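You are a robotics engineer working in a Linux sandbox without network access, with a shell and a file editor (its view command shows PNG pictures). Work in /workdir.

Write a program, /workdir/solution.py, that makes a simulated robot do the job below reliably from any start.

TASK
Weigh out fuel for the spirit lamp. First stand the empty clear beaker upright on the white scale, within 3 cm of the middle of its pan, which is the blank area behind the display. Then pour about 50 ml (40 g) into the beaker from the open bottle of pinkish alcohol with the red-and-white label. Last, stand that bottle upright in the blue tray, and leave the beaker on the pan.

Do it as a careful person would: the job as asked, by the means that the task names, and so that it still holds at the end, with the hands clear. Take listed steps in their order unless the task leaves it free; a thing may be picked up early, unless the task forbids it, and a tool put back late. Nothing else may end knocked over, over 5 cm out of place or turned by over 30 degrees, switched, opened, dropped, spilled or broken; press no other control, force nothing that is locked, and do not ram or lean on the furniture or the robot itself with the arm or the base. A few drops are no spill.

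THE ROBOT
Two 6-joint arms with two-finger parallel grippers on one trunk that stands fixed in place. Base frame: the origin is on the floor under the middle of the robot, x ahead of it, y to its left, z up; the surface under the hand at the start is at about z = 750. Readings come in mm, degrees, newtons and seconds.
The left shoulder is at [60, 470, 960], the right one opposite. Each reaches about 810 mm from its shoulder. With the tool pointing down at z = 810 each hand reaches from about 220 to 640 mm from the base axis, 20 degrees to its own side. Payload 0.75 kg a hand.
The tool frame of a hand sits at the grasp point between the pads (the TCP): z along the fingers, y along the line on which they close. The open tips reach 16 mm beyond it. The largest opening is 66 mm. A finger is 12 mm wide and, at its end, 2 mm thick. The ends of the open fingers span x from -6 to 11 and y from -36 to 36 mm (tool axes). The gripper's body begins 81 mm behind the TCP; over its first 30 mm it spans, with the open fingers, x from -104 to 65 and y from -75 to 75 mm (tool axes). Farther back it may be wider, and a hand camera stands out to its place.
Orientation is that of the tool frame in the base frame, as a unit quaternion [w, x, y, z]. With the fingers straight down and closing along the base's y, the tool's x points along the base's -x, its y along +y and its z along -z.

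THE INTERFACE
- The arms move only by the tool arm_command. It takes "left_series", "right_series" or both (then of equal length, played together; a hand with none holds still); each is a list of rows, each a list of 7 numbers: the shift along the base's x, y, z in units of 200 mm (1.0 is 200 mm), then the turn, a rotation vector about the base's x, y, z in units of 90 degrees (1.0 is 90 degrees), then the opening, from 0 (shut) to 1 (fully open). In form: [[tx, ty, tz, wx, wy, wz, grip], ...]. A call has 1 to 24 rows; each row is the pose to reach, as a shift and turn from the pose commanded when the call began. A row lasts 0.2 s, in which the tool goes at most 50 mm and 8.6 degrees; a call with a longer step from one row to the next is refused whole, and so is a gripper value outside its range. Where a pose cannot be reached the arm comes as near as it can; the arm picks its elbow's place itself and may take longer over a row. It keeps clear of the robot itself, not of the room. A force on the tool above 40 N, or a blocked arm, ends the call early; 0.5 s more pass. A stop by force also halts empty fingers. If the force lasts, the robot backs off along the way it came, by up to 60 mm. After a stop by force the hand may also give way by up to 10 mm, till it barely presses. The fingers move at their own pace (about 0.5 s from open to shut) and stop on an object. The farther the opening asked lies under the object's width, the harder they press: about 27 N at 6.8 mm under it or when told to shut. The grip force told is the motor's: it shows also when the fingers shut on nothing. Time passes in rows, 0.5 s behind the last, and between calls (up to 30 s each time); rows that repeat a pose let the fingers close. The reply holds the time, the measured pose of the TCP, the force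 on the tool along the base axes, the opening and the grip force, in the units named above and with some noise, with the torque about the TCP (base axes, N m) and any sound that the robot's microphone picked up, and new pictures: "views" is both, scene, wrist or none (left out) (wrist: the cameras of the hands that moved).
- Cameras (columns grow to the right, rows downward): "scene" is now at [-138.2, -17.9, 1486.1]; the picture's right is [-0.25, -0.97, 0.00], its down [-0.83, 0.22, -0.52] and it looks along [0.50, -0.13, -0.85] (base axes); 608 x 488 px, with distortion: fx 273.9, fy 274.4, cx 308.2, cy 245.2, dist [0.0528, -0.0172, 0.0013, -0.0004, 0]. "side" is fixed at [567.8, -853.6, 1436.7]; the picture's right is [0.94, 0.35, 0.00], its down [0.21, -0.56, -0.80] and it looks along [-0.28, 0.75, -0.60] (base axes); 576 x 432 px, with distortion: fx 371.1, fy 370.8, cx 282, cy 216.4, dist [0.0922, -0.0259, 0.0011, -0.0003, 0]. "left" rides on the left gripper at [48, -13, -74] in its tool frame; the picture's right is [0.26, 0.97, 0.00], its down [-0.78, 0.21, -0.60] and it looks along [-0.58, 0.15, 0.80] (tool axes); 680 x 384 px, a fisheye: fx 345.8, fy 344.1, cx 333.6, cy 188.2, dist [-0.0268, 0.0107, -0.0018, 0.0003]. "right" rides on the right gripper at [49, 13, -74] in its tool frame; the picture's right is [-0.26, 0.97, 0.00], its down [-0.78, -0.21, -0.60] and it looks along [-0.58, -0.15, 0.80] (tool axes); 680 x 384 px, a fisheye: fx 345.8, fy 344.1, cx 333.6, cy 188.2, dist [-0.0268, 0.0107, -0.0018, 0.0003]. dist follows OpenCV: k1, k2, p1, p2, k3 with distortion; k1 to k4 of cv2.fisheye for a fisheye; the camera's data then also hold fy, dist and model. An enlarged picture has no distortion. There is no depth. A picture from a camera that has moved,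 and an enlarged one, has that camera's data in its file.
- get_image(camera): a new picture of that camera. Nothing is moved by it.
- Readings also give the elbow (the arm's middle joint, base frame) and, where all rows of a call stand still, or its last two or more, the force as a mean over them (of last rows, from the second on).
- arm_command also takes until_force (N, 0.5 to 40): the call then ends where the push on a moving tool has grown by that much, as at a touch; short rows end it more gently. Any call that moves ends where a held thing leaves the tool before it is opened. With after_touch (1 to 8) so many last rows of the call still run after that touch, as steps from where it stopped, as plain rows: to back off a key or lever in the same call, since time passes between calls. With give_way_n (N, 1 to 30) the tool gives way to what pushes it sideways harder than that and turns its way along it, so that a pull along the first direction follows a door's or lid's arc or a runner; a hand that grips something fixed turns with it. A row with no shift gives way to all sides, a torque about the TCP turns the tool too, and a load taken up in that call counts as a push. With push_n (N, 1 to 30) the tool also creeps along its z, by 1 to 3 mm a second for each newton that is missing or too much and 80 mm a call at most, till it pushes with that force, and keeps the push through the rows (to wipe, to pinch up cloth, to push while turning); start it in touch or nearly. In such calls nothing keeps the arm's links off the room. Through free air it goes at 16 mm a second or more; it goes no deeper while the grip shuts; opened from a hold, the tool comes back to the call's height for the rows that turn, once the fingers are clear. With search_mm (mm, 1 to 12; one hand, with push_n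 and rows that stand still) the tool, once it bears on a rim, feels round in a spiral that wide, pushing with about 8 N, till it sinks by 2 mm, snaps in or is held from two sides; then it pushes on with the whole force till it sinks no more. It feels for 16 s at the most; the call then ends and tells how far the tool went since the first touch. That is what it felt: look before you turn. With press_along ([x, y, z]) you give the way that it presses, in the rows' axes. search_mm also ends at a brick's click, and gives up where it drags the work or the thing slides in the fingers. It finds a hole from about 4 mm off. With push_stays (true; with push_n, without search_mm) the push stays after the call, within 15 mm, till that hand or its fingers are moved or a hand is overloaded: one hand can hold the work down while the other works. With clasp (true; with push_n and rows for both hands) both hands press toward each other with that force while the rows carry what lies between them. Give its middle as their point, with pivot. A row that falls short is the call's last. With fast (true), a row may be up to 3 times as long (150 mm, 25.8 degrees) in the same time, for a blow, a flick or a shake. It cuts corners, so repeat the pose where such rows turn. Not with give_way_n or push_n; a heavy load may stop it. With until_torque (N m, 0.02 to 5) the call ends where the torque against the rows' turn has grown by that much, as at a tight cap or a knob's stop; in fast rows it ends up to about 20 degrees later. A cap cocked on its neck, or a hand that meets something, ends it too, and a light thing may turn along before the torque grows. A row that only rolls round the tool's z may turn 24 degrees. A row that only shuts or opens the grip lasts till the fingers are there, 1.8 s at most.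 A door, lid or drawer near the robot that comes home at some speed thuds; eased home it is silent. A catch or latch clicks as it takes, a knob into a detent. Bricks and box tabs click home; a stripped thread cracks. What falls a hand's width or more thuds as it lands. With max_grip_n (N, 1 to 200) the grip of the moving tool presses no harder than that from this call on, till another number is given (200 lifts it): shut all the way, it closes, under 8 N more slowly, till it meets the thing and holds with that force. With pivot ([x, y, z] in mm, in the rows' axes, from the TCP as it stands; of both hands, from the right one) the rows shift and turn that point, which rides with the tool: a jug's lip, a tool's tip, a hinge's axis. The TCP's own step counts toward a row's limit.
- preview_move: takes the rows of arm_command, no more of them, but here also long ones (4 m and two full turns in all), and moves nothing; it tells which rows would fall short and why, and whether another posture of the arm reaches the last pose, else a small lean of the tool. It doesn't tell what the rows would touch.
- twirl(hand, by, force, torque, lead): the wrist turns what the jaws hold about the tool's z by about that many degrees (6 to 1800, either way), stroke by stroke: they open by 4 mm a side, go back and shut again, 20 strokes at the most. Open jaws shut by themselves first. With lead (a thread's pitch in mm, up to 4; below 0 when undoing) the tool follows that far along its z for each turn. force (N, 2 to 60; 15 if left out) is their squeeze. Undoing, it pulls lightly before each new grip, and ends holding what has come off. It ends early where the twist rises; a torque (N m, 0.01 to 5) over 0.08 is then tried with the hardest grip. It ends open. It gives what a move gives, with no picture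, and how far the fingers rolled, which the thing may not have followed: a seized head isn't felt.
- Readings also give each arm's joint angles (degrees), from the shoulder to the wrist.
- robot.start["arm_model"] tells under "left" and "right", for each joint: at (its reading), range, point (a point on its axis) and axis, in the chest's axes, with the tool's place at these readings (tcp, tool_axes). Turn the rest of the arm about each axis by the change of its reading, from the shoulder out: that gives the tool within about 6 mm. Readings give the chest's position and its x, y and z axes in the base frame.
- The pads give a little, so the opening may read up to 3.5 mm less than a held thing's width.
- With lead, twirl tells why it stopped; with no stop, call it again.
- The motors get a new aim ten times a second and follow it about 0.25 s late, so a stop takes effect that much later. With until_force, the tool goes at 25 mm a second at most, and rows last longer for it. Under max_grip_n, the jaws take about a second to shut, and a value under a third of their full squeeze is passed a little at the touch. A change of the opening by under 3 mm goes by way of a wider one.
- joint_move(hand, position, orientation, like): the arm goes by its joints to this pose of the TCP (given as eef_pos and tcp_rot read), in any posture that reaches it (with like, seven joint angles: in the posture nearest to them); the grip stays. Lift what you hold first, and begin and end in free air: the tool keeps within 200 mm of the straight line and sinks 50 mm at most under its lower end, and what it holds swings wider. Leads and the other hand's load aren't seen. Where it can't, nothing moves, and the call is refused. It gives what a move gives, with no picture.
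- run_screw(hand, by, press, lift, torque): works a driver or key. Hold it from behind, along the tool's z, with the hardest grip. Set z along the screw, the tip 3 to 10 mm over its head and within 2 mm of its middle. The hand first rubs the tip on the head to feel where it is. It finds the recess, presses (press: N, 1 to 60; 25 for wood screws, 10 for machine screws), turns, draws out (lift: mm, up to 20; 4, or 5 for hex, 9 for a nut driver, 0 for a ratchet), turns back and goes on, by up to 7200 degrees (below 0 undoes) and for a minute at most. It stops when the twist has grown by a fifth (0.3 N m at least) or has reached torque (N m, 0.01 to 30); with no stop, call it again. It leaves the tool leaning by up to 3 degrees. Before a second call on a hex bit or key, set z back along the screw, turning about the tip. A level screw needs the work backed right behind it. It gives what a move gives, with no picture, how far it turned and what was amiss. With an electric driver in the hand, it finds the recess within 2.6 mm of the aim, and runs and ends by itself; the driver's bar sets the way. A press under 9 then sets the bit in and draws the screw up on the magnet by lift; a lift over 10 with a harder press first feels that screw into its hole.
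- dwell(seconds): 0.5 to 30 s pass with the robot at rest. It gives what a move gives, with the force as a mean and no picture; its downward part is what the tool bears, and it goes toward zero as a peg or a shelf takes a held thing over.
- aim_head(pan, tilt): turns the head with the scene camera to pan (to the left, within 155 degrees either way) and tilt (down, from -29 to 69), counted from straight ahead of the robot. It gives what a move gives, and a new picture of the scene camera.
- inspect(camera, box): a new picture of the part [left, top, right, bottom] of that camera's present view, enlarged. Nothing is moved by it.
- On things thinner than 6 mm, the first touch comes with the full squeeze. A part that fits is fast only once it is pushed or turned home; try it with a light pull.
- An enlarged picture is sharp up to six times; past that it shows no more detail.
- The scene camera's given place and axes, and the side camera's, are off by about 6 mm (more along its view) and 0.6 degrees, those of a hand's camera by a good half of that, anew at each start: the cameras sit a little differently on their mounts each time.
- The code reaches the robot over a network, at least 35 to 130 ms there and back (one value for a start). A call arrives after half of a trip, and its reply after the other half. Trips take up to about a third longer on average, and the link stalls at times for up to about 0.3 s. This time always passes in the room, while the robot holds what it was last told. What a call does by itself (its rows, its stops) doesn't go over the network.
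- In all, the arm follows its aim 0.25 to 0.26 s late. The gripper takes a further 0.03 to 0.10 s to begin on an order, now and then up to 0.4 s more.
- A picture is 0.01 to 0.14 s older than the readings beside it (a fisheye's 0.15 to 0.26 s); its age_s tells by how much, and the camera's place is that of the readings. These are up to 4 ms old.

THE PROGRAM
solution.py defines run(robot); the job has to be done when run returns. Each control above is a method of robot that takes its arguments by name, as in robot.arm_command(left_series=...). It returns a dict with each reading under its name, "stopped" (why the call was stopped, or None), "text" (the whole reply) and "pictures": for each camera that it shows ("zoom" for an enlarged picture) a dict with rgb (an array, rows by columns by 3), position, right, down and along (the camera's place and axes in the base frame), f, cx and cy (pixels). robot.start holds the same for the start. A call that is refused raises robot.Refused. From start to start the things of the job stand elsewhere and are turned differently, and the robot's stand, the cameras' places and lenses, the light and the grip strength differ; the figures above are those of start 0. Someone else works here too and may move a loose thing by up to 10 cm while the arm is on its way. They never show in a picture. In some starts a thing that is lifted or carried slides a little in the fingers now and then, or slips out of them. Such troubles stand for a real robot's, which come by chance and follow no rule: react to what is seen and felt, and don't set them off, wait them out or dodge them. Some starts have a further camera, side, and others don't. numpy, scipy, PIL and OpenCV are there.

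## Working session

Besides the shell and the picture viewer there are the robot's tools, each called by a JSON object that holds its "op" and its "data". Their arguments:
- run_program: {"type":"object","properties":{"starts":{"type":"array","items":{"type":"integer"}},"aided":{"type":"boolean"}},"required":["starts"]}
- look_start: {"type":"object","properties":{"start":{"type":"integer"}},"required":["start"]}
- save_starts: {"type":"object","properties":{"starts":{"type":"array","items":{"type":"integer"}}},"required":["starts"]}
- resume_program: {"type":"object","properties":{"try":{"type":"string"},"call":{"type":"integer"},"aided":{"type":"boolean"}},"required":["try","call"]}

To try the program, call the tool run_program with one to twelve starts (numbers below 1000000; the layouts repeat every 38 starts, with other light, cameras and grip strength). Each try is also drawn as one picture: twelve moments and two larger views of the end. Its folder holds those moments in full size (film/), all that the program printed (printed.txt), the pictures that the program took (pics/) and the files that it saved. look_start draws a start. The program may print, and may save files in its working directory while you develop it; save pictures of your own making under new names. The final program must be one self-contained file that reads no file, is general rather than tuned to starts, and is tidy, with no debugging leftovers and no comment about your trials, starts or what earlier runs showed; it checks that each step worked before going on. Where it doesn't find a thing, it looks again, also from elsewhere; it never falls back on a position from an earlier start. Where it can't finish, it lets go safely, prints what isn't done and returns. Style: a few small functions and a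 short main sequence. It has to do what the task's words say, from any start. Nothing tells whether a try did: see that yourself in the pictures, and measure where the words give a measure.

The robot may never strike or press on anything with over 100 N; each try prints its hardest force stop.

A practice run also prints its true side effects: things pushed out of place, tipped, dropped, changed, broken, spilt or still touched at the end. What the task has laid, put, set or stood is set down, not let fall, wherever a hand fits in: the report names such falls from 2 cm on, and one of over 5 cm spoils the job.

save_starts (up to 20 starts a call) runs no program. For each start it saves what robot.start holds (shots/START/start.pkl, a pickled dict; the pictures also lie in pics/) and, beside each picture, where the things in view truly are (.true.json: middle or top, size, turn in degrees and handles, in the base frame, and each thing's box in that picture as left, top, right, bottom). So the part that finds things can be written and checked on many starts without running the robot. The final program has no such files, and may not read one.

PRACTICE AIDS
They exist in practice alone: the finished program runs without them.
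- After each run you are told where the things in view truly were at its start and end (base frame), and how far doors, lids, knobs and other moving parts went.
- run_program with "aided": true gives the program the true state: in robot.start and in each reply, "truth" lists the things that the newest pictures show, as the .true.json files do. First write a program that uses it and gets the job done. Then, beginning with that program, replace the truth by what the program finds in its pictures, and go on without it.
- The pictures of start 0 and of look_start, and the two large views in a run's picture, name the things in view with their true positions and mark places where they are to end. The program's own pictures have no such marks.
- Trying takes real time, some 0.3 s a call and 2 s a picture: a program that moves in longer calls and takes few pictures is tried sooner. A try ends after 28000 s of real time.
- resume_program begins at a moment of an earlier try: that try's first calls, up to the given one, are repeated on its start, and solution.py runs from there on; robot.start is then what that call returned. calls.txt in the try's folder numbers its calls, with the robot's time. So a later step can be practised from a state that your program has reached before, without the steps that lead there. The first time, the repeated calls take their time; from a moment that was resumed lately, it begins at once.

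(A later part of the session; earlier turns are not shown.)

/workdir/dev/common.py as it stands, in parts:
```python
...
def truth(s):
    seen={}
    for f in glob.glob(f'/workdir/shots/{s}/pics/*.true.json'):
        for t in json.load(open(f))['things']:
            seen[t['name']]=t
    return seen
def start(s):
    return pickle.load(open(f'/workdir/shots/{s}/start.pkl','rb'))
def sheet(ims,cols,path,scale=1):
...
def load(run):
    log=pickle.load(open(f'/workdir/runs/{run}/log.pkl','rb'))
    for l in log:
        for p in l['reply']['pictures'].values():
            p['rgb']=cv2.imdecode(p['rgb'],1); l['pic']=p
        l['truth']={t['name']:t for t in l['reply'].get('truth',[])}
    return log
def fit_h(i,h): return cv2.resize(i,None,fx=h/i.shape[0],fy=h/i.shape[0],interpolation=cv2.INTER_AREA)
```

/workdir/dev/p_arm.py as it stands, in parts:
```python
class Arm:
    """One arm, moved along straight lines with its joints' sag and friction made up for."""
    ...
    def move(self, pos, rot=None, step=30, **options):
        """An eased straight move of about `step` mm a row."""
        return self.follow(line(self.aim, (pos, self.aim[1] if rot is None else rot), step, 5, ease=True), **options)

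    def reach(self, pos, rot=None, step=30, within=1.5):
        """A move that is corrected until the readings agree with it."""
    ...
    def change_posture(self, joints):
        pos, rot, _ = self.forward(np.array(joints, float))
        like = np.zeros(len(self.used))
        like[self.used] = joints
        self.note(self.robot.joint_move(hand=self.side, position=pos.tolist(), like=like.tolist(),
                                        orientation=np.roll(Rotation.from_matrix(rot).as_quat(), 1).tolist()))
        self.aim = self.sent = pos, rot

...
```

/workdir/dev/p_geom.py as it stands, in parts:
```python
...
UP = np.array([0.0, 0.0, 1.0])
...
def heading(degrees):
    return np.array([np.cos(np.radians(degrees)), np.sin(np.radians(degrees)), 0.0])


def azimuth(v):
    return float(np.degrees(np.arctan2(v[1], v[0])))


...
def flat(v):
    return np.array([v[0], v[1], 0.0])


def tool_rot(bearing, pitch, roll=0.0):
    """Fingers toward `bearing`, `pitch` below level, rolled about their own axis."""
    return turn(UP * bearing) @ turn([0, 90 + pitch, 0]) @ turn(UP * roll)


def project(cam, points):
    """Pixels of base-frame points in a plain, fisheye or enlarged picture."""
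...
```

```bash
cd /workdir/dev && cat exp5.py p_rec.py common.py t_disp.py
```

```text
def T(robot, name, key="centre"):
    return np.array(robot.known[name][key], float)

def zoom(robot, name, cam, p, half, tag=""):
    c = project(cam, p)
    h = half * cam["f"] / np.linalg.norm(np.array(p) - cam["position"])
    robot.tag = tag
    return robot.inspect(camera=name, box=[int(c[0] - h * 1.25), int(c[1] - h), int(c[0] + h * 1.25), int(c[1] + h)])

def snap(robot, name, tag):
    robot.tag = tag
    return robot.get_image(camera=name)

def run(robot):
    L, R = Arm(robot, "left"), Arm(robot, "right")
    L.change_posture([0, -20, 100, 0, 95, 0])
    R.change_posture([-5, -20, 100, 0, 95, 0])
    R.change_posture([-5, -12, 158, 0, -56, 0])
    robot.tag = "head"
    scene = robot.aim_head(pan=-6, tilt=50)["pictures"]["scene"]
    bk, pan, bt, tray = T(robot, "water beaker"), T(robot, "kitchen scale pan", "top"), T(robot, "alcohol bottle"), T(robot, "finished tray", "top")
    zoom(robot, "scene", scene, pan + [-18, 0, 0], 125, "scale"); zoom(robot, "scene", scene, bk, 90, "beaker")
    zoom(robot, "scene", scene, bt, 100, "bottle"); zoom(robot, "scene", scene, tray, 100, "tray")
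    far = np.linalg.norm(flat(pan - L.shoulder))
    pitch = float(np.interp(far, [540, 640, 705, 760], [75, 66, 50, 30]))
    bearing = azimuth(pan - L.shoulder) - 20
    G = tool_rot(bearing, pitch); side = -G[:, 1]
    G = turn(np.cross(UP, side) * 4) @ G
    rim = bk + [0, 0, 47]
    dbg("pitch", pitch, "far", far, "side", side, G[:, 2])
    look = rim - 70 * G[:, 2] + 12 * G[:, 0] * np.cos(np.radians(pitch)) * 2
    L.move(flat(look) + UP * 1000, G)
    L.reach(look, G); snap(robot, "left", "bk_look")
    pinch = T(robot, "water beaker") + [0, 0, 47] + 33 * side - UP * 11
    L.grip = 0.75
    L.reach(pinch - 45 * G[:, 2] + UP * 5, G); snap(robot, "left", "bk_near")
    L.reach(pinch, G, step=12)
    L.set_grip(0, max_grip_n=20)
    L.move(pinch + UP * 45, step=12); snap(robot, "left", "bk_held")
    over = pan + UP * (95 - 11 + 25) + 33 * side
    L.reach(over); snap(robot, "left", "bk_over"); zoom(robot, "scene", scene, pan + [-18, 0, 20], 135, "over")
    L.move(over - UP * 10, step=5)
    L.move(over - UP * 35, step=3, learn=False, until_force=4)
    L.set_grip(0.5)
    L.move(L.aim[0] - 45 * G[:, 2] + UP * 25, step=12)
    L.grip = 1.0
    L.move(flat(L.aim[0]) + UP * 1020)
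    L.change_posture([0, -20, 100, 0, 95, 0])
    zoom(robot, "scene", scene, pan + [-18, 0, 20], 135, "placed")

    bt = T(robot, "alcohol bottle"); g = flat(bt) + UP * 820
    far = np.linalg.norm(flat(bt - R.shoulder)); W = 199 * np.cos(np.radians(25)) + 60
    off = np.degrees(np.arccos(np.clip((far ** 2 + W ** 2 - 135 ** 2) / (2 * far * W), -1, 1)))
    az = azimuth(bt - R.shoulder) + off
    u = heading(az); G = tool_rot(az, 25)
    dbg("off", off, far)
    R.move(g - 60 * u + UP * 170, tool_rot(az, 5))
    R.reach(g - 60 * u + UP * 10, G); snap(robot, "right", "bt_look")
    R.reach(g - 35 * u, G); snap(robot, "right", "bt_near")
    R.reach(g + 2 * u, G, step=10)
    R.set_grip(0); snap(robot, "right", "bt_grip")
    G0 = R.rot
    mouth = G0.T @ (T(robot, "alcohol bottle") + UP * 79 - R.pos); foot = G0.T @ (T(robot, "alcohol bottle") - UP * 79 - R.pos); axis = G0.T @ UP
    R.move(R.aim[0] + UP * 65, step=15); snap(robot, "right", "bt_held")
    rim = T(robot, "water beaker") + UP * 47.5
    h = azimuth(rim - R.shoulder) - 12
    def pose(roll):
        rot = tool_rot(h, np.interp(roll, [0, 70], [25, 12]), -roll)
        out = unit(flat(tool_rot(h, 12, -95) @ axis))
        back, high = np.interp(roll, [0, 50, 75], [80, 45, 12]), np.interp(roll, [0, 50, 75], [110, 80, 62])
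        return rim - out * back + UP * high - rot @ mouth, rot
    R.move(*pose(0)); zoom(robot, "scene", scene, rim + [0, -30, 30], 110, "t0")
    R.follow([pose(t) for t in np.linspace(0, 75, 16)[1:]])
    R.reach(*pose(75), within=3); zoom(robot, "scene", scene, rim + [0, -10, 30], 75, "t75"); snap(robot, "right", "t75"); snap(robot, "side", "t75")
    base = R.sent
    def rolled(d): return base[0], base[1] @ turn(UP * -d)
    R.send([rolled(d) for d in (3, 6, 9, 11)])
    for d in np.arange(11.7, 26, 0.7):
        R.send([rolled(d)])
        dbg("roll", 75 + d, "read tilt", angle(R.rot @ axis, UP))
        zoom(robot, "scene", scene, pan + [-45, 0, 45], 100, "pour")
    snap(robot, "side", "poured")
    R.send([rolled(d) for d in (20, 12, 4, -4)])
    for k in range(3):
        zoom(robot, "scene", scene, pan + [-45, 0, 45], 100, "after"); robot.dwell(seconds=0.5)
    R.follow([pose(t) for t in np.linspace(70, 0, 15)[1:]])
    tray = T(robot, "finished tray", "top")
    G = tool_rot(azimuth(tray - R.shoulder) - 12, 25)
    R.reach(tray + UP * 60 - G @ foot, G, within=3); zoom(robot, "scene", scene, tray + UP * 90, 130, "overtray"); snap(robot, "right", "overtray")
    R.move(tray + UP * 15 - G @ foot, step=8)
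    R.move(tray - UP * 15 - G @ foot, step=3, learn=False, until_force=4)
    R.set_grip(1.0); snap(robot, "right", "released")
    R.move(R.aim[0] - 70 * unit(flat(G[:, 2])) + UP * 15, step=10); snap(robot, "right", "left_it")
    R.move(R.aim[0] + UP * 130, tool_rot(azimuth(tray - R.shoulder) - 12, 5))
    R.change_posture([-5, -12, 158, 0, -56, 0])
    zoom(robot, "scene", scene, tray + UP * 70, 120, "end"); zoom(robot, "scene", scene, pan + [-18, 0, 20], 135, "endscale")


# ---- development recorder
import pickle, time, sys, io
class Recorder:
    def __init__(self, robot):
        self.r, self.log, self.tag = robot, [], ""
        self.start, self.Refused, self.last = robot.start, robot.Refused, robot.start
        self.out = open("trace.txt", "w")
        self.known = {t["name"]: t for t in robot.start.get("truth", [])}
    def __getattr__(self, name):
        def call(**kw):
            who = sys._getframe(1)
            stack = []
            while who and who.f_code.co_name != "run":
                stack.append(who.f_code.co_name); who = who.f_back
            r = getattr(self.r, name)(**kw)
            self.last = r
            self.known.update({t["name"]: t for t in r.get("truth", [])})
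            keep = dict(r)
            keep["pictures"] = {k: dict(p, rgb=cv2.imencode(".png", p["rgb"], [cv2.IMWRITE_PNG_COMPRESSION, 0])[1] if False else p["rgb"]) for k, p in r["pictures"].items()}
            self.log.append(dict(n=len(self.log) + 1, call=name, args=kw, reply=keep, tag=self.tag, stack=stack[::-1]))
            extra = [l for l in r["text"].split("\n") if not l.startswith(("left", "right", "chest", "head", "clock")) and "cx and cy" not in l]
            side = "left" if "left_series" in kw or kw.get("hand") == "left" else "right"
            tr = {t["name"]: t for t in r.get("truth", [])}.get("water beaker" if side == "left" else "alcohol bottle")
            if name in ("arm_command", "joint_move"):
                info = "%s %s gap %s F %s q %s" % (side, r[side + "_eef_pos"], r[side + "_finger_gap"], r[side + "_ft_force"], r[side + "_joint angles"])
                if tr: info += " TRUE %s tilt %s foot %s" % (tr["centre"], tr["tilt"], tr["foot_top_z"][0])
            else:
                info = str({k: v for k, v in kw.items()})
            print("#%d %s %s [%s] %s %s" % (len(self.log), r.get("clock", ""), name, "/".join(stack[::-1][1:3]), info, extra or ""), file=self.out, flush=True)
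            return r
        return call
def dbg(*a):
    print("    ", *a, file=REC.out, flush=True)
np.set_printoptions(precision=1, suppress=True, linewidth=200)
_run = run
def run(robot):
    global REC
    REC = Recorder(robot)
    try:
        _run(REC)
    finally:
        for l in REC.log:
            for p in l["reply"]["pictures"].values():
                p["rgb"] = cv2.imencode(".png", p["rgb"])[1]
        pickle.dump(REC.log, open("log.pkl", "wb"))
import json,glob,pickle,numpy as np,cv2
def truth(s):
    seen={}
    for f in glob.glob(f'/workdir/shots/{s}/pics/*.true.json'):
        for t in json.load(open(f))['things']:
            seen[t['name']]=t
    return seen
def start(s):
    return pickle.load(open(f'/workdir/shots/{s}/start.pkl','rb'))
def sheet(ims,cols,path,scale=1):
    h=max(i.shape[0] for i in ims); w=max(i.shape[1] for i in ims)
    rows=(len(ims)+cols-1)//cols
    out=np.zeros((rows*h,cols*w,3),np.uint8)
    for k,i in enumerate(ims):
        if i.ndim==2: i=np.dstack([i]*3)
        out[(k//cols)*h:(k//cols)*h+i.shape[0],(k%cols)*w:(k%cols)*w+i.shape[1]]=i
    if scale!=1: out=cv2.resize(out,None,fx=scale,fy=scale,interpolation=cv2.INTER_AREA if scale<1 else cv2.INTER_CUBIC)
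    cv2.imwrite(path,out[...,::-1])
def load(run):
    log=pickle.load(open(f'/workdir/runs/{run}/log.pkl','rb'))
    for l in log:
        for p in l['reply']['pictures'].values():
            p['rgb']=cv2.imdecode(p['rgb'],1); l['pic']=p
        l['truth']={t['name']:t for t in l['reply'].get('truth',[])}
    return log
def fit_h(i,h): return cv2.resize(i,None,fx=h/i.shape[0],fy=h/i.shape[0],interpolation=cv2.INTER_AREA)
from common import *
exec(open('p_geom.py').read())
ims=[]
for r in ('007_start2','007_start14'):
    log=load(r); clock=0
    for l in log:
        clock=l['reply'].get('clock',clock)
        if 'pic' in l and l['tag'] in ('pour','after','endscale','scale'):
            pan=np.array(l['truth']['kitchen scale pan']['top'])
            gx,gy=np.meshgrid(np.arange(60,-60,-.5),np.arange(-70,-135,-.5))
            P=np.dstack([pan[0]+gy,pan[1]+gx,0*gx+768]); uv=project(l['pic'],P).astype('f4')
            im=cv2.remap(l['pic']['rgb'],uv[...,0],uv[...,1],cv2.INTER_LINEAR)
            cv2.putText(im,'%.1f t%s'%(clock,l['truth'].get('alcohol bottle',{}).get('tilt')),(2,14),0,.55,(255,0,0),2)
            ims.append(im)
sheet(ims,9,'/workdir/pics/z.png',0.7)
log=load('007_start2')
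sheet([l['pic']['rgb'] for l in log if 'pic' in l and l['tag']=='pour'][1:12:2],6,'/workdir/pics/z2.png',0.5)
```

```bash
cd /workdir/dev && python3 -c "
from common import *
for r in ('007_start2','007_start14'):
    log=load(r)
    ims=[];seen=set()
    for l in log:
        if 'pic' in l and l['tag'] not in seen:
            seen.add(l['tag']); im=fit_h(l['pic']['rgb'],270).copy(); cv2.putText(im,l['tag'],(2,14),0,.55,(255,255,0),2); ims.append(im[:, :480]); print(l['tag'],l['pic']['rgb'].shape,l['pic']['f'])
    sheet(ims,5,'/workdir/pics/a_%s.png'%r,0.8)
print(json.dumps(log[5]['truth'],indent=0)[:100])
for k,t in truth(2).items(): print(t)
"; cat ../runs/007_start2/printed.txt | head; ls ../runs/007_start2
```

```text
head (488, 608, 3) 231.1
scale (486, 608, 3) 1782.6
beaker (486, 608, 3) 2206.2
bottle (486, 608, 3) 2269.6
tray (486, 608, 3) 2567.5
bk_look (384, 680, 3) 345.8
bk_near (384, 680, 3) 345.8
bk_held (384, 680, 3) 345.8
bk_over (384, 680, 3) 345.8
over (486, 608, 3) 1601.8
placed (486, 608, 3) 1601.8
bt_look (384, 680, 3) 345.8
bt_near (384, 680, 3) 345.8
bt_grip (384, 680, 3) 345.8
bt_held (384, 680, 3) 345.8
t0 (486, 608, 3) 1831.5
t75 (486, 608, 3) 2681.5
pour (486, 608, 3) 2088.7
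poured (432, 576, 3) 420.4
after (486, 608, 3) 2088.7
overtray (486, 608, 3) 1865.0
released (384, 680, 3) 345.8
left_it (384, 680, 3) 345.8
end (486, 608, 3) 2051.8
endscale (486, 608, 3) 1601.8
head (488, 608, 3) 269.6
scale (486, 608, 3) 1775.7
beaker (486, 608, 3) 2360.8
bottle (486, 608, 3) 1953.5
tray (486, 608, 3) 2563.1
bk_look (384, 680, 3) 345.8
bk_near (384, 680, 3) 345.8
bk_held (384, 680, 3) 345.8
bk_over (384, 680, 3) 345.8
over (486, 608, 3) 1618.6
placed (486, 608, 3) 1618.6
bt_look (384, 680, 3) 345.8
bt_near (384, 680, 3) 345.8
bt_grip (384, 680, 3) 345.8
bt_held (384, 680, 3) 345.8
t0 (486, 608, 3) 1800.6
t75 (486, 608, 3) 2628.5
pour (486, 608, 3) 2088.5
poured (432, 576, 3) 575.8
after (486, 608, 3) 2088.5
overtray (486, 608, 3) 1866.2
released (384, 680, 3) 345.8
left_it (384, 680, 3) 345.8
end (486, 608, 3) 2049.5
endscale (486, 608, 3) 1618.6
{
"water beaker": {
"name": "water beaker",
"centre": [
305.0,
295.0,
798.0
],
"size": [
72.0,
70.0,
{'name': 'water beaker', 'centre': [297.0, 51.0, 798.0], 'size': [72.0, 70.0, 95.0], 'yaw': 164.0, 'tilt': 0, 'foot_top_z': [750.0, 845.0], 'box': [-6, -152, 117, -32]}
{'name': 'kitchen scale pan', 'top': [418.0, -134.0, 768.0], 'size': [146.0, 140.0], 'yaw': -90.0}
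{'name': 'alcohol bottle', 'centre': [336.0, -442.0, 829.0], 'size': [56.0, 56.0, 158.0], 'yaw': -92.0, 'tilt': 0, 'foot_top_z': [750.0, 908.0]}
{'name': 'finished tray', 'top': [560.0, -319.0, 754.0], 'size': [154.0, 104.0], 'yaw': 2.0}
{'name': 'kitchen scale tare button', 'centre': [314.0, -189.0, 769.0], 'handles': [[314.0, -189.0, 771.0]], 'moves': 'slides', 'axis': [0.0, 0.0, -1.0], 'now': -0.0, 'shut_open': [0.0, 2.0]}
{'name': 'kitchen scale', 'centre': [400.0, -134.0, 759.0], 'size': [170.0, 220.0, 18.0], 'yaw': -90.0, 'tilt': 0, 'foot_top_z': [750.0, 768.0], 'box': [-38, -117, 79, 65]}
{'name': 'blue job tray', 'centre': [560.0, -319.0, 765.0], 'size': [160.0, 110.0, 30.0], 'yaw': 2.0, 'tilt': 0, 'foot_top_z': [750.0, 780.0], 'box': [-44, 40, -16, 101]}
calls.txt
film
film.png
log.pkl
pics
printed.txt
solution.py
trace.txt
```

View /workdir/pics/a_007_start2.png

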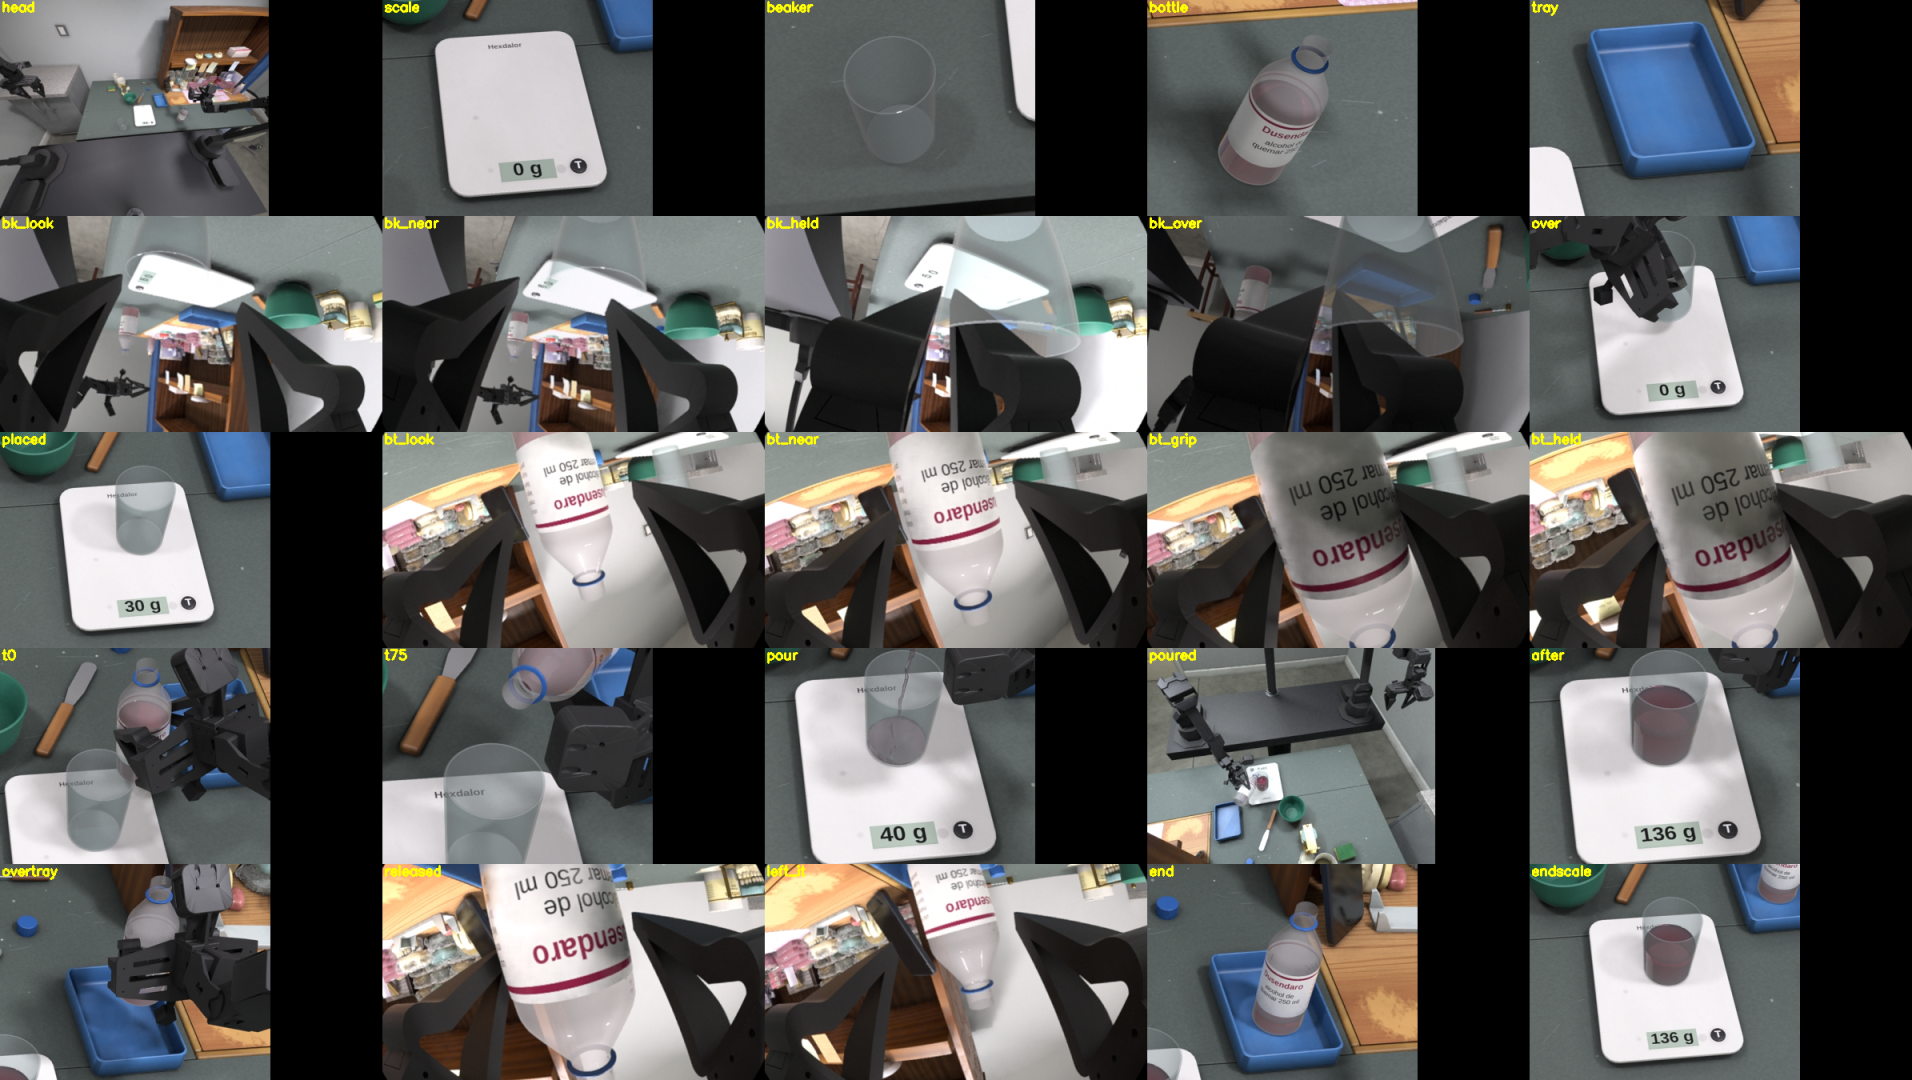

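```bash
cd /workdir/dev && python3 -c "
from common import *
np.set_printoptions(precision=0,suppress=True)
Ls=np.array([60,470]);Rs=np.array([60,-470])
for s in range(20):
    t=truth(s); g=lambda n,k='centre':np.array(t[n][k][:2])
    bk,pan,bt,tr=g('water beaker'),g('kitchen scale pan','top'),g('alcohol bottle'),g('blue job tray')
    d=lambda a,b:int(np.linalg.norm(a-b)); az=lambda a,b:int(np.degrees(np.arctan2(*(a-b)[::-1])))
    print(s,bk,pan,bt,tr,int(t['blue job tray']['yaw']),'L',d(bk,Ls),az(bk,Ls),d(pan,Ls),az(pan,Ls),'R',d(bt,Rs),az(bt,Rs),d(pan,Rs),az(pan,Rs),d(tr,Rs),az(tr,Rs),'bt-tr',d(bt,tr),'bt-pan',bt-pan)
m=start(0)['arm_model']['right']; print(m['range'])
print([ (k,v) for k,v in start(0)['pictures']['right'].items() if k!='rgb'])
"
```

```text
0 [416. 218.] [418.  -2.] [ 379. -294.] [ 537. -354.] -96 L 436 -35 592 -52 R 364 28 589 52 490 13 bt-tr 169 bt-pan [ -39. -292.]
1 [402.  96.] [ 418. -113.] [ 348. -409.] [ 552. -448.] -54 L 506 -47 684 -58 R 294 11 505 44 492 2 bt-tr 207 bt-pan [ -70. -296.]
2 [297.  51.] [ 418. -134.] [ 336. -442.] [ 560. -319.] 2 L 481 -60 702 -59 R 277 5 490 43 522 16 bt-tr 255 bt-pan [ -82. -308.]
3 [317. 262.] [418.  18.] [ 385. -244.] [ 529. -221.] 26 L 330 -38 576 -51 R 395 34 605 53 531 27 bt-tr 145 bt-pan [ -33. -262.]
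4 [311. 178.] [368.   2.] [ 240. -212.] [ 437. -324.] -80 L 385 -49 560 -56 R 314 55 563 56 404 21 bt-tr 226 bt-pan [-128. -214.]
5 [378. 315.] [468.  66.] [ 312. -108.] [ 528. -224.] -172 L 353 -25 574 -44 R 441 55 673 52 528 27 bt-tr 245 bt-pan [-156. -174.]Traceback (most recent call last):
  File "<string>", line 7, in <module>
    bk,pan,bt,tr=g('water beaker'),g('kitchen scale pan','top'),g('alcohol bottle'),g('blue job tray')
                                                                                    ~^^^^^^^^^^^^^^^^^
  File "<string>", line 6, in <lambda>
    t=truth(s); g=lambda n,k='centre':np.array(t[n][k][:2])
                                               ~^^^
KeyError: 'blue job tray'
```

```bash
cd /workdir/dev && python3 -c "
from common import *
np.set_printoptions(precision=0,suppress=True)
Ls=np.array([60,470]);Rs=np.array([60,-470])
for s in range(6,20):
    t=truth(s); g=lambda n,k='centre':np.array(t[n][k][:2]) if n in t else np.zeros(2)
    bk,pan,bt,tr=g('water beaker'),g('kitchen scale pan','top'),g('alcohol bottle'),g('finished tray','top')
    d=lambda a,b:int(np.linalg.norm(a-b)); az=lambda a,b:int(np.degrees(np.arctan2(*(a-b)[::-1])))
    print(s,bk,pan,bt,tr,'L',d(bk,Ls),az(bk,Ls),d(pan,Ls),az(pan,Ls),'R',d(bt,Rs),az(bt,Rs),d(pan,Rs),az(pan,Rs),d(tr,Rs),az(tr,Rs),'bt-tr',d(bt,tr),'bt-pan',bt-pan)
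m=start(0)['arm_model']['right']; print(m['range'])
print([ (k,v) for k,v in start(0)['pictures']['right'].items() if k!='rgb'])
"
```

```text
6 [406. 188.] [368. -11.] [ 334. -189.] [ 570. -299.] L 446 -39 571 -57 R 392 45 552 56 537 18 bt-tr 260 bt-pan [ -34. -178.]
7 [488. 109.] [468. -91.] [ 343. -286.] [ 603. -403.] L 559 -40 693 -53 R 337 33 556 42 547 7 bt-tr 285 bt-pan [-125. -195.]
8 [302. 200.] [418. -54.] [ 419. -326.] [ 563. -241.] L 362 -48 634 -55 R 386 21 548 49 552 24 bt-tr 167 bt-pan [   1. -272.]
9 [475. 140.] [ 418. -138.] [ 348. -354.] [ 540. -373.] L 530 -38 705 -59 R 310 21 488 42 489 11 bt-tr 192 bt-pan [ -70. -216.]
10 [414. 122.] [ 418. -104.] [ 286. -245.] [ 519. -381.] L 496 -44 676 -58 R 318 44 511 45 467 10 bt-tr 269 bt-pan [-132. -141.]
11 [428. 161.] [ 468. -101.] [ 381. -291.] [ 578. -418.] L 480 -40 701 -54 R 367 29 550 42 520 5 bt-tr 234 bt-pan [ -87. -190.]
12 [418. 180.] [418. -97.] [ 322. -346.] [ 577. -355.] L 460 -39 670 -57 R 289 25 517 46 529 12 bt-tr 255 bt-pan [ -96. -249.]
13 [301. 257.] [372.   0.] [ 306. -212.] [ 496. -253.] L 321 -41 564 -56 R 356 46 564 56 487 26 bt-tr 194 bt-pan [ -66. -212.]
14 [305. 295.] [418. 104.] [325. -60.] [623. -97.] L 301 -35 511 -45 R 488 57 676 58 675 33 bt-tr 300 bt-pan [ -93. -164.]
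15 [382. 144.] [336.   0.] [ 307. -170.] [ 550. -314.] L 458 -45 545 -59 R 388 50 545 59 514 17 bt-tr 282 bt-pan [ -29. -170.]
16 [428. 250.] [468. -44.] [ 349. -183.] [ 529. -342.] L 428 -30 656 -51 R 407 44 589 46 486 15 bt-tr 240 bt-pan [-119. -139.]
17 [306. 288.] [339.  50.] [ 311. -248.] [ 542. -182.] L 306 -36 504 -56 R 335 41 590 61 561 30 bt-tr 240 bt-pan [ -28. -298.]
18 [376. 281.] [418.  -8.] [ 354. -235.] [ 566. -212.] L 368 -30 597 -53 R 376 38 584 52 567 27 bt-tr 213 bt-pan [ -64. -227.]
19 [408. 154.] [468. -43.] [ 324. -215.] [ 557. -274.] L 470 -42 655 -51 R 367 44 590 46 534 21 bt-tr 240 bt-pan [-144. -172.]
[[-175.0, 175.0], [-104.0, 70.0], [0.0, 0.0], [2.0, 178.0], [-175.0, 175.0], [-105.0, 126.0], [-175.0, 175.0]]
[('position', array([ 266., -150., 1146.])), ('right', array([ 0.,  1., -0.])), ('down', array([ 1., -0.,  1.])), ('along', array([ 1., -0., -1.])), ('f', 345.8), ('cx', 333.6), ('cy', 188.2), ('fy', 344.1), ('dist', array([-0.,  0., -0.,  0.])), ('model', 'fisheye'), ('age_s', 0.218)]
```

```bash
cd /workdir/dev && cat > exp6.py <<'EOF'

def T(robot, name, key="centre"):
    return np.array(robot.known[name][key], float)

def zoom(robot, name, cam, p, half, tag=""):
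    c = project(cam, p)
    h = half * cam["f"] / np.linalg.norm(np.array(p) - cam["position"])
    robot.tag = tag
    return robot.inspect(camera=name, box=[int(c[0] - h * 1.25), int(c[1] - h), int(c[0] + h * 1.25), int(c[1] + h)])

def snap(robot, name, tag):
    robot.tag = tag
    return robot.get_image(camera=name)

def run(robot):
    L, R = Arm(robot, "left"), Arm(robot, "right")
    L.change_posture([0, -20, 100, 0, 95, 0])
    R.change_posture([-5, -20, 100, 0, 95, 0])
    R.change_posture([-5, -12, 158, 0, -56, 0])
    robot.tag = "head"
    scene = robot.aim_head(pan=-6, tilt=50)["pictures"]["scene"]
    bk, pan, bt, tray = T(robot, "water beaker"), T(robot, "kitchen scale pan", "top"), T(robot, "alcohol bottle"), T(robot, "finished tray", "top")
    for y in (220, -60, -340):
        zoom(robot, "scene", scene, np.array([400, y, 790]), 230, "tile%d" % y)
    zoom(robot, "scene", scene, pan + [-18, 0, 0], 135, "scale"); zoom(robot, "scene", scene, bk, 100, "beaker")
    zoom(robot, "scene", scene, bt, 120, "bottle"); zoom(robot, "scene", scene, tray, 120, "tray")
    G = tool_rot(azimuth(bk - L.shoulder) - 25, 80)
    look = bk + UP * 47 - G @ [-25, 10, 65]
    L.move(flat(look) + UP * 1000, G)
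    L.reach(look, G, within=4); snap(robot, "left", "bk_look")
    zoom(robot, "scene", scene, bk, 100, "bk_scene")
    L.move(flat(look) + UP * 1000, G)
    L.change_posture([0, -20, 100, 0, 95, 0])
    bt = T(robot, "alcohol bottle"); g = flat(bt) + UP * 820
    far = np.linalg.norm(flat(bt - R.shoulder)); W = 199 * np.cos(np.radians(25)) + 85
    off = np.degrees(np.arccos(np.clip((far ** 2 + W ** 2 - 135 ** 2) / (2 * far * W), -1, 1)))
    az = azimuth(bt - R.shoulder) + off
    u = heading(az); G = tool_rot(az, 25)
    R.move(g - 85 * u + UP * 170, tool_rot(az, 5))
    R.reach(g - 85 * u + UP * 15, G, within=4); snap(robot, "right", "bt_look")
    zoom(robot, "scene", scene, bt, 120, "bt_scene")
    R.reach(g - 50 * u + UP * 5, G, within=4); snap(robot, "right", "bt_near")
EOF
cat p_geom.py p_arm.py exp6.py p_rec.py > ../solution.py
```

```text
(no output)
```

{"op": "run_program", "data": {"starts": [1,4,5,6,7,9,10,11,12,15], "aided": true}}

```text
start 1: the program ran to its end; ended at 28 s after 28 calls; force stops 0; side effects: none; picture: runs/008_start1/film.png
truly, at the start (base frame, mm): water beaker middle [402.0, 96.0, 798.0], turned -19.0 degrees; kitchen scale pan top [418.0, -113.0, 768.0], turned -90.0 degrees; alcohol bottle middle [348.0, -409.0, 829.0], turned -84.0 degrees; finished tray top [552.0, -448.0, 754.0], turned -54.0 degrees; kitchen scale middle [400.0, -113.0, 759.0], turned -90.0 degrees; kitchen scale tare button middle [314.0, -168.0, 769.0], slid to -0.0 (shut 0.0, open 2.0); blue job tray middle [552.0, -448.0, 765.0], turned -54.0 degrees; white plastic dish middle [705.0, -614.0, 1067.0], turned -90.0 degrees; green mixing bowl middle [580.0, -3.0, 788.0], turned -90.0 degrees; yellow note middle [692.0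, -632.0, 1027.0], turned -90.0 degrees; black phone middle [713.0, -480.0, 829.0], turned -46.0 degrees; plaster mixing spatula middle [633.0, -122.0, 755.0], turned -28.0 degrees
truly, at the end (base frame, mm): water beaker middle [402.0, 96.0, 798.0], turned -19.0 degrees; kitchen scale pan top [418.0, -113.0, 768.0], turned -90.0 degrees; alcohol bottle middle [348.0, -409.0, 829.0], turned -84.0 degrees; finished tray top [552.0, -448.0, 754.0], turned -54.0 degrees; blue job tray middle [552.0, -448.0, 765.0], turned -54.0 degrees; kitchen scale tare button middle [314.0, -168.0, 769.0], slid to -0.0 (shut 0.0, open 2.0); kitchen scale middle [400.0, -113.0, 759.0], turned -90.0 degrees; black phone middle [713.0, -480.0, 829.0], turned -46.0 degrees; grey phone stand middle [708.0, -591.0, 766.0], turned -96.0 degrees
truly, parts that move: kitchen scale tare button slides from 0 (shut) to 2 (open) mm: -0 at the start, -0 to -0 on the way, -0 at the end; articulator upper arm turns from 0 (shut) to 115 (open) degrees: -0 at the start, -0 to -0 on the way, -0 at the end

start 4: the program ran to its end; ended at 32 s after 29 calls; force stops 0; side effects: none; picture: runs/008_start4/film.png
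truly, at the start (base frame, mm): water beaker middle [311.0, 178.0, 798.0], turned 9.0 degrees; kitchen scale pan top [368.0, 2.0, 768.0], turned -90.0 degrees; alcohol bottle middle [240.0, -212.0, 829.0], turned 137.0 degrees; finished tray top [437.0, -324.0, 754.0], turned -80.0 degrees; kitchen scale middle [350.0, 2.0, 759.0], turned -90.0 degrees; kitchen scale tare button middle [264.0, -53.0, 769.0], slid to -0.0 (shut 0.0, open 2.0); green mixing bowl middle [530.0, 112.0, 788.0], turned -90.0 degrees; plaster mixing spatula middle [583.0, -7.0, 755.0], turned -28.0 degrees; blue job tray middle [437.0, -324.0, 765.0], turned -80.0 degrees
truly, at the end (base frame, mm): water beaker middle [311.0, 178.0, 798.0], turned 9.0 degrees; kitchen scale pan top [368.0, 2.0, 768.0], turned -90.0 degrees; alcohol bottle middle [240.0, -212.0, 829.0], turned 137.0 degrees; finished tray top [437.0, -324.0, 754.0], turned -80.0 degrees; blue job tray middle [437.0, -324.0, 765.0], turned -80.0 degrees; kitchen scale tare button middle [264.0, -53.0, 769.0], slid to -0.0 (shut 0.0, open 2.0); kitchen scale middle [350.0, 2.0, 759.0], turned -90.0 degrees; plaster mixing spatula middle [583.0, -7.0, 755.0], turned -28.0 degrees
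truly, parts that move: kitchen scale tare button slides from 0 (shut) to 2 (open) mm: -0 at the start, -0 to -0 on the way, -0 at the end; tooth case lid turns from 0 (shut) to 150 (open) degrees: -0 at the start, -0 to -0 on the way, -0 at the end; articulator upper arm turns from 0 (shut) to 115 (open) degrees: -0 at the start, -0 to -0 on the way, -0 at the end

start 5: the program ran to its end; ended at 23 s after 23 calls; force stops 0; side effects: none; picture: runs/008_start5/film.png
truly, at the start (base frame, mm): water beaker middle [378.0, 315.0, 798.0], turned 165.0 degrees; kitchen scale pan top [468.0, 66.0, 768.0], turned -90.0 degrees; alcohol bottle middle [312.0, -108.0, 829.0], turned 163.0 degrees; finished tray top [528.0, -224.0, 754.0], turned -172.0 degrees; kitchen scale tare button middle [364.0, 11.0, 769.0], slid to -0.0 (shut 0.0, open 2.0); kitchen scale middle [450.0, 66.0, 759.0], turned -90.0 degrees; green mixing bowl middle [630.0, 176.0, 788.0], turned -90.0 degrees; blue job tray middle [528.0, -224.0, 765.0], turned -172.0 degrees
truly, at the end (base frame, mm): water beaker middle [378.0, 315.0, 798.0], turned 165.0 degrees; kitchen scale pan top [468.0, 66.0, 768.0], turned -90.0 degrees; alcohol bottle middle [312.0, -108.0, 829.0], turned 163.0 degrees; finished tray top [528.0, -224.0, 754.0], turned -172.0 degrees; kitchen scale tare button middle [364.0, 11.0, 769.0], slid to -0.0 (shut 0.0, open 2.0); blue job tray middle [528.0, -224.0, 765.0], turned -172.0 degrees; kitchen scale middle [450.0, 66.0, 759.0], turned -90.0 degrees; top bench drawer unit drawer middle [549.0, 100.0, 636.0], slid to 0.0 (shut 0.0, open 495.0); plaster mixing spatula middle [683.0, 57.0, 755.0], turned -28.0 degrees
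truly, parts that move: kitchen scale tare button slides from 0 (shut) to 2 (open) mm: -0 at the start, -0 to -0 on the way, -0 at the end; top bench drawer unit drawer slides from 0 (shut) to 495 (open) mm: 0 at the start, 0 to 0 on the way, 0 at the end; articulator upper arm turns from 0 (shut) to 115 (open) degrees: -0 at the start, -0 to -0 on the way, -0 at the end

start 6: the program ran to its end; ended at 23 s after 23 calls; force stops 0; side effects: none; picture: runs/008_start6/film.png
truly, at the start (base frame, mm): water beaker middle [406.0, 188.0, 798.0], turned -169.0 degrees; kitchen scale pan top [368.0, -11.0, 768.0], turned -90.0 degrees; alcohol bottle middle [334.0, -189.0, 829.0], turned -121.0 degrees; finished tray top [570.0, -299.0, 754.0], turned -100.0 degrees; kitchen scale middle [350.0, -11.0, 759.0], turned -90.0 degrees; kitchen scale tare button middle [264.0, -66.0, 769.0], slid to -0.0 (shut 0.0, open 2.0); green mixing bowl middle [530.0, 99.0, 788.0], turned -90.0 degrees; plaster mixing spatula middle [583.0, -20.0, 755.0], turned -28.0 degrees
truly, at the end (base frame, mm): water beaker middle [406.0, 188.0, 798.0], turned -169.0 degrees; kitchen scale pan top [368.0, -11.0, 768.0], turned -90.0 degrees; alcohol bottle middle [334.0, -189.0, 829.0], turned -121.0 degrees; finished tray top [570.0, -299.0, 754.0], turned -100.0 degrees; kitchen scale tare button middle [264.0, -66.0, 769.0], slid to -0.0 (shut 0.0, open 2.0); kitchen scale middle [350.0, -11.0, 759.0], turned -90.0 degrees; blue job tray middle [570.0, -299.0, 765.0], turned -100.0 degrees; plaster mixing spatula middle [583.0, -20.0, 755.0], turned -28.0 degrees; green mixing bowl middle [530.0, 99.0, 788.0], turned -90.0 degrees; blue bottle cap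 middle [700.0, -111.0, 758.0], turned -90.0 degrees; black phone middle [663.0, -480.0, 829.0], turned -46.0 degrees
truly, parts that move: kitchen scale tare button slides from 0 (shut) to 2 (open) mm: -0 at the start, -0 to -0 on the way, -0 at the end; tooth case lid turns from 0 (shut) to 150 (open) degrees: -0 at the start, -0 to -0 on the way, -0 at the end; articulator upper arm turns from 0 (shut) to 115 (open) degrees: -0 at the start, -0 to -0 on the way, -0 at the end

start 7: the program ran to its end; ended at 23 s after 23 calls; force stops 0; side effects: none; picture: runs/008_start7/film.png
truly, at the start (base frame, mm): water beaker middle [488.0, 109.0, 798.0], turned 130.0 degrees; kitchen scale pan top [468.0, -91.0, 768.0], turned -90.0 degrees; alcohol bottle middle [343.0, -286.0, 829.0], turned -75.0 degrees; finished tray top [603.0, -403.0, 754.0], turned 178.0 degrees; kitchen scale tare button middle [364.0, -146.0, 769.0], slid to -0.0 (shut 0.0, open 2.0); kitchen scale middle [450.0, -91.0, 759.0], turned -90.0 degrees; green mixing bowl middle [630.0, 19.0, 788.0], turned -90.0 degrees
truly, at the end (base frame, mm): water beaker middle [488.0, 109.0, 798.0], turned 130.0 degrees; kitchen scale pan top [468.0, -91.0, 768.0], turned -90.0 degrees; alcohol bottle middle [343.0, -286.0, 829.0], turned -75.0 degrees; finished tray top [603.0, -403.0, 754.0], turned 178.0 degrees; kitchen scale tare button middle [364.0, -146.0, 769.0], slid to -0.0 (shut 0.0, open 2.0); kitchen scale middle [450.0, -91.0, 759.0], turned -90.0 degrees; blue job tray middle [603.0, -403.0, 765.0], turned 178.0 degrees; plaster mixing spatula middle [683.0, -100.0, 755.0], turned -28.0 degrees
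truly, parts that move: kitchen scale tare button slides from 0 (shut) to 2 (open) mm: -0 at the start, -0 to -0 on the way, -0 at the end; articulator upper arm turns from 0 (shut) to 115 (open) degrees: -0 at the start, -0 to -0 on the way, -0 at the end; top bench drawer unit drawer slides from 0 (shut) to 495 (open) mm: 0 at the start, 0 to 0 on the way, 0 at the end

start 9: the program ran to its end; ended at 22 s after 23 calls; force stops 0; side effects: none; picture: runs/008_start9/film.png
truly, at the start (base frame, mm): water beaker middle [475.0, 140.0, 798.0], turned 80.0 degrees; kitchen scale pan top [418.0, -138.0, 768.0], turned -90.0 degrees; alcohol bottle middle [348.0, -354.0, 829.0], turned -65.0 degrees; finished tray top [540.0, -373.0, 754.0], turned 171.0 degrees; kitchen scale middle [400.0, -138.0, 759.0], turned -90.0 degrees; kitchen scale tare button middle [314.0, -193.0, 769.0], slid to -0.0 (shut 0.0, open 2.0); green mixing bowl middle [580.0, -28.0, 788.0], turned -90.0 degrees
truly, at the end (base frame, mm): water beaker middle [475.0, 140.0, 798.0], turned 80.0 degrees; kitchen scale pan top [418.0, -138.0, 768.0], turned -90.0 degrees; alcohol bottle middle [348.0, -354.0, 829.0], turned -65.0 degrees; finished tray top [540.0, -373.0, 754.0], turned 171.0 degrees; kitchen scale tare button middle [314.0, -193.0, 769.0], slid to -0.0 (shut 0.0, open 2.0); blue job tray middle [540.0, -373.0, 765.0], turned 171.0 degrees; kitchen scale middle [400.0, -138.0, 759.0], turned -90.0 degrees; plaster mixing spatula middle [633.0, -147.0, 755.0], turned -28.0 degrees; black phone middle [713.0, -480.0, 829.0], turned -46.0 degrees; grey phone stand middle [708.0, -591.0, 766.0], turned -96.0 degrees
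truly, parts that move: kitchen scale tare button slides from 0 (shut) to 2 (open) mm: -0 at the start, -0 to -0 on the way, -0 at the end; tooth case lid turns from 0 (shut) to 150 (open) degrees: -0 at the start, -0 to -0 on the way, -0 at the end; articulator upper arm turns from 0 (shut) to 115 (open) degrees: -0 at the start, -0 to -0 on the way, -0 at the end

start 10: the program ran to its end; ended at 23 s after 23 calls; force stops 0; side effects: none; picture: runs/008_start10/film.png
truly, at the start (base frame, mm): water beaker middle [414.0, 122.0, 798.0], turned 110.0 degrees; kitchen scale pan top [418.0, -104.0, 768.0], turned -90.0 degrees; alcohol bottle middle [286.0, -245.0, 829.0], turned 52.0 degrees; finished tray top [519.0, -381.0, 754.0], turned -77.0 degrees; kitchen scale tare button middle [314.0, -159.0, 769.0], slid to -0.0 (shut 0.0, open 2.0); kitchen scale middle [400.0, -104.0, 759.0], turned -90.0 degrees; green mixing bowl middle [580.0, 6.0, 788.0], turned -90.0 degrees; blue job tray middle [519.0, -381.0, 765.0], turned -77.0 degrees
truly, at the end (base frame, mm): water beaker middle [414.0, 122.0, 798.0], turned 110.0 degrees; kitchen scale pan top [418.0, -104.0, 768.0], turned -90.0 degrees; alcohol bottle middle [286.0, -245.0, 829.0], turned 52.0 degrees; finished tray top [519.0, -381.0, 754.0], turned -77.0 degrees; kitchen scale tare button middle [314.0, -159.0, 769.0], slid to -0.0 (shut 0.0, open 2.0); kitchen scale middle [400.0, -104.0, 759.0], turned -90.0 degrees; blue job tray middle [519.0, -381.0, 765.0], turned -77.0 degrees; plaster mixing spatula middle [633.0, -113.0, 755.0], turned -28.0 degrees; green mixing bowl middle [580.0, 6.0, 788.0], turned -90.0 degrees
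truly, parts that move: kitchen scale tare button slides from 0 (shut) to 2 (open) mm: -0 at the start, -0 to -0 on the way, -0 at the end; tooth case lid turns from 0 (shut) to 150 (open) degrees: -0 at the start, -0 to -0 on the way, -0 at the end; articulator upper arm turns from 0 (shut) to 115 (open) degrees: -0 at the start, -0 to -0 on the way, -0 at the end; top bench drawer unit drawer slides from 0 (shut) to 495 (open) mm: 0 at the start, 0 to 0 on the way, 0 at the end

start 11: the program ran to its end; ended at 23 s after 23 calls; force stops 0; side effects: none; picture: runs/008_start11/film.png
truly, at the start (base frame, mm): water beaker middle [428.0, 161.0, 798.0], turned -157.0 degrees; kitchen scale pan top [468.0, -101.0, 768.0], turned -90.0 degrees; alcohol bottle middle [381.0, -291.0, 829.0], turned -66.0 degrees; finished tray top [578.0, -418.0, 754.0], turned 67.0 degrees; kitchen scale tare button middle [364.0, -156.0, 769.0], slid to -0.0 (shut 0.0, open 2.0); kitchen scale middle [450.0, -101.0, 759.0], turned -90.0 degrees; blue job tray middle [578.0, -418.0, 765.0], turned 67.0 degrees; green mixing bowl middle [630.0, 9.0, 788.0], turned -90.0 degrees
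truly, at the end (base frame, mm): water beaker middle [428.0, 161.0, 798.0], turned -157.0 degrees; kitchen scale pan top [468.0, -101.0, 768.0], turned -90.0 degrees; alcohol bottle middle [381.0, -291.0, 829.0], turned -66.0 degrees; finished tray top [578.0, -418.0, 754.0], turned 67.0 degrees; kitchen scale tare button middle [364.0, -156.0, 769.0], slid to -0.0 (shut 0.0, open 2.0); blue job tray middle [578.0, -418.0, 765.0], turned 67.0 degrees; kitchen scale middle [450.0, -101.0, 759.0], turned -90.0 degrees; plaster mixing spatula middle [683.0, -110.0, 755.0], turned -28.0 degrees; black phone middle [763.0, -430.0, 829.0], turned -46.0 degrees; green mixing bowl middle [630.0, 9.0, 788.0], turned -90.0 degrees
truly, parts that move: kitchen scale tare button slides from 0 (shut) to 2 (open) mm: -0 at the start, -0 to -0 on the way, -0 at the end; tooth case lid turns from 0 (shut) to 150 (open) degrees: -0 at the start, -0 to -0 on the way, -0 at the end; top bench drawer unit drawer slides from 0 (shut) to 495 (open) mm: 0 at the start, 0 to 0 on the way, 0 at the end; articulator upper arm turns from 0 (shut) to 115 (open) degrees: -0 at the start, -0 to -0 on the way, -0 at the end

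start 12: the program ran to its end; ended at 23 s after 24 calls; force stops 0; side effects: none; picture: runs/008_start12/film.png
truly, at the start (base frame, mm): water beaker middle [418.0, 180.0, 798.0], turned 106.0 degrees; kitchen scale pan top [418.0, -97.0, 768.0], turned -90.0 degrees; alcohol bottle middle [322.0, -346.0, 829.0], turned 130.0 degrees; finished tray top [577.0, -355.0, 754.0], turned -76.0 degrees; kitchen scale tare button middle [314.0, -152.0, 769.0], slid to -0.0 (shut 0.0, open 2.0); kitchen scale middle [400.0, -97.0, 759.0], turned -90.0 degrees; green mixing bowl middle [580.0, 13.0, 788.0], turned -90.0 degrees; blue job tray middle [577.0, -355.0, 765.0], turned -76.0 degrees
truly, at the end (base frame, mm): water beaker middle [418.0, 180.0, 798.0], turned 106.0 degrees; kitchen scale pan top [418.0, -97.0, 768.0], turned -90.0 degrees; alcohol bottle middle [322.0, -346.0, 829.0], turned 130.0 degrees; finished tray top [577.0, -355.0, 754.0], turned -76.0 degrees; kitchen scale tare button middle [314.0, -152.0, 769.0], slid to -0.0 (shut 0.0, open 2.0); blue job tray middle [577.0, -355.0, 765.0], turned -76.0 degrees; kitchen scale middle [400.0, -97.0, 759.0], turned -90.0 degrees
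truly, parts that move: kitchen scale tare button slides from 0 (shut) to 2 (open) mm: -0 at the start, -0 to -0 on the way, -0 at the end; tooth case lid turns from 0 (shut) to 150 (open) degrees: -0 at the start, -0 to -0 on the way, -0 at the end; articulator upper arm turns from 0 (shut) to 115 (open) degrees: -0 at the start, -0 to -0 on the way, -0 at the end; top bench drawer unit drawer slides from 0 (shut) to 495 (open) mm: 0 at the start, 0 to 0 on the way, 0 at the end

start 15: the program ran to its end; ended at 25 s after 23 calls; force stops 0; side effects: none; picture: runs/008_start15/film.png
truly, at the start (base frame, mm): water beaker middle [382.0, 144.0, 798.0], turned -2.0 degrees; kitchen scale pan top [336.0, 0.0, 768.0], turned -90.0 degrees; alcohol bottle middle [307.0, -170.0, 829.0], turned 61.0 degrees; finished tray top [550.0, -314.0, 754.0], turned -47.0 degrees; kitchen scale tare button middle [232.0, -55.0, 769.0], slid to -0.0 (shut 0.0, open 2.0); kitchen scale middle [318.0, 0.0, 759.0], turned -90.0 degrees; green mixing bowl middle [498.0, 110.0, 788.0], turned -90.0 degrees; plaster mixing spatula middle [551.0, -9.0, 755.0], turned -28.0 degrees; blue job tray middle [550.0, -314.0, 765.0], turned -47.0 degrees
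truly, at the end (base frame, mm): water beaker middle [382.0, 144.0, 798.0], turned -2.0 degrees; kitchen scale pan top [336.0, 0.0, 768.0], turned -90.0 degrees; alcohol bottle middle [307.0, -170.0, 829.0], turned 61.0 degrees; finished tray top [550.0, -314.0, 754.0], turned -47.0 degrees; kitchen scale tare button middle [232.0, -55.0, 769.0], slid to -0.0 (shut 0.0, open 2.0); kitchen scale middle [318.0, 0.0, 759.0], turned -90.0 degrees; blue job tray middle [550.0, -314.0, 765.0], turned -47.0 degrees; plaster mixing spatula middle [551.0, -9.0, 755.0], turned -28.0 degrees; green mixing bowl middle [498.0, 110.0, 788.0], turned -90.0 degrees; blue bottle cap middle [668.0, -100.0, 758.0], turned -90.0 degrees; top bench drawer unit drawer middle [499.0, 100.0, 636.0], slid to 0.0 (shut 0.0, open 495.0)
truly, parts that move: kitchen scale tare button slides from 0 (shut) to 2 (open) mm: -0 at the start, -0 to -0 on the way, -0 at the end; tooth case lid turns from 0 (shut) to 150 (open) degrees: -0 at the start, -0 to -0 on the way, -0 at the end; tooth case lid turns from 0 (shut) to 150 (open) degrees: -0 at the start, -0 to -0 on the way, -0 at the end; tooth case lid turns from 0 (shut) to 150 (open) degrees: -0 at the start, -0 to -0 on the way, -0 at the end; articulator upper arm turns from 0 (shut) to 115 (open) degrees: -0 at the start, -0 to -0 on the way, -0 at the end; top bench drawer unit drawer slides from 0 (shut) to 495 (open) mm: 0 at the start, 0 to 0 on the way, 0 at the end
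```

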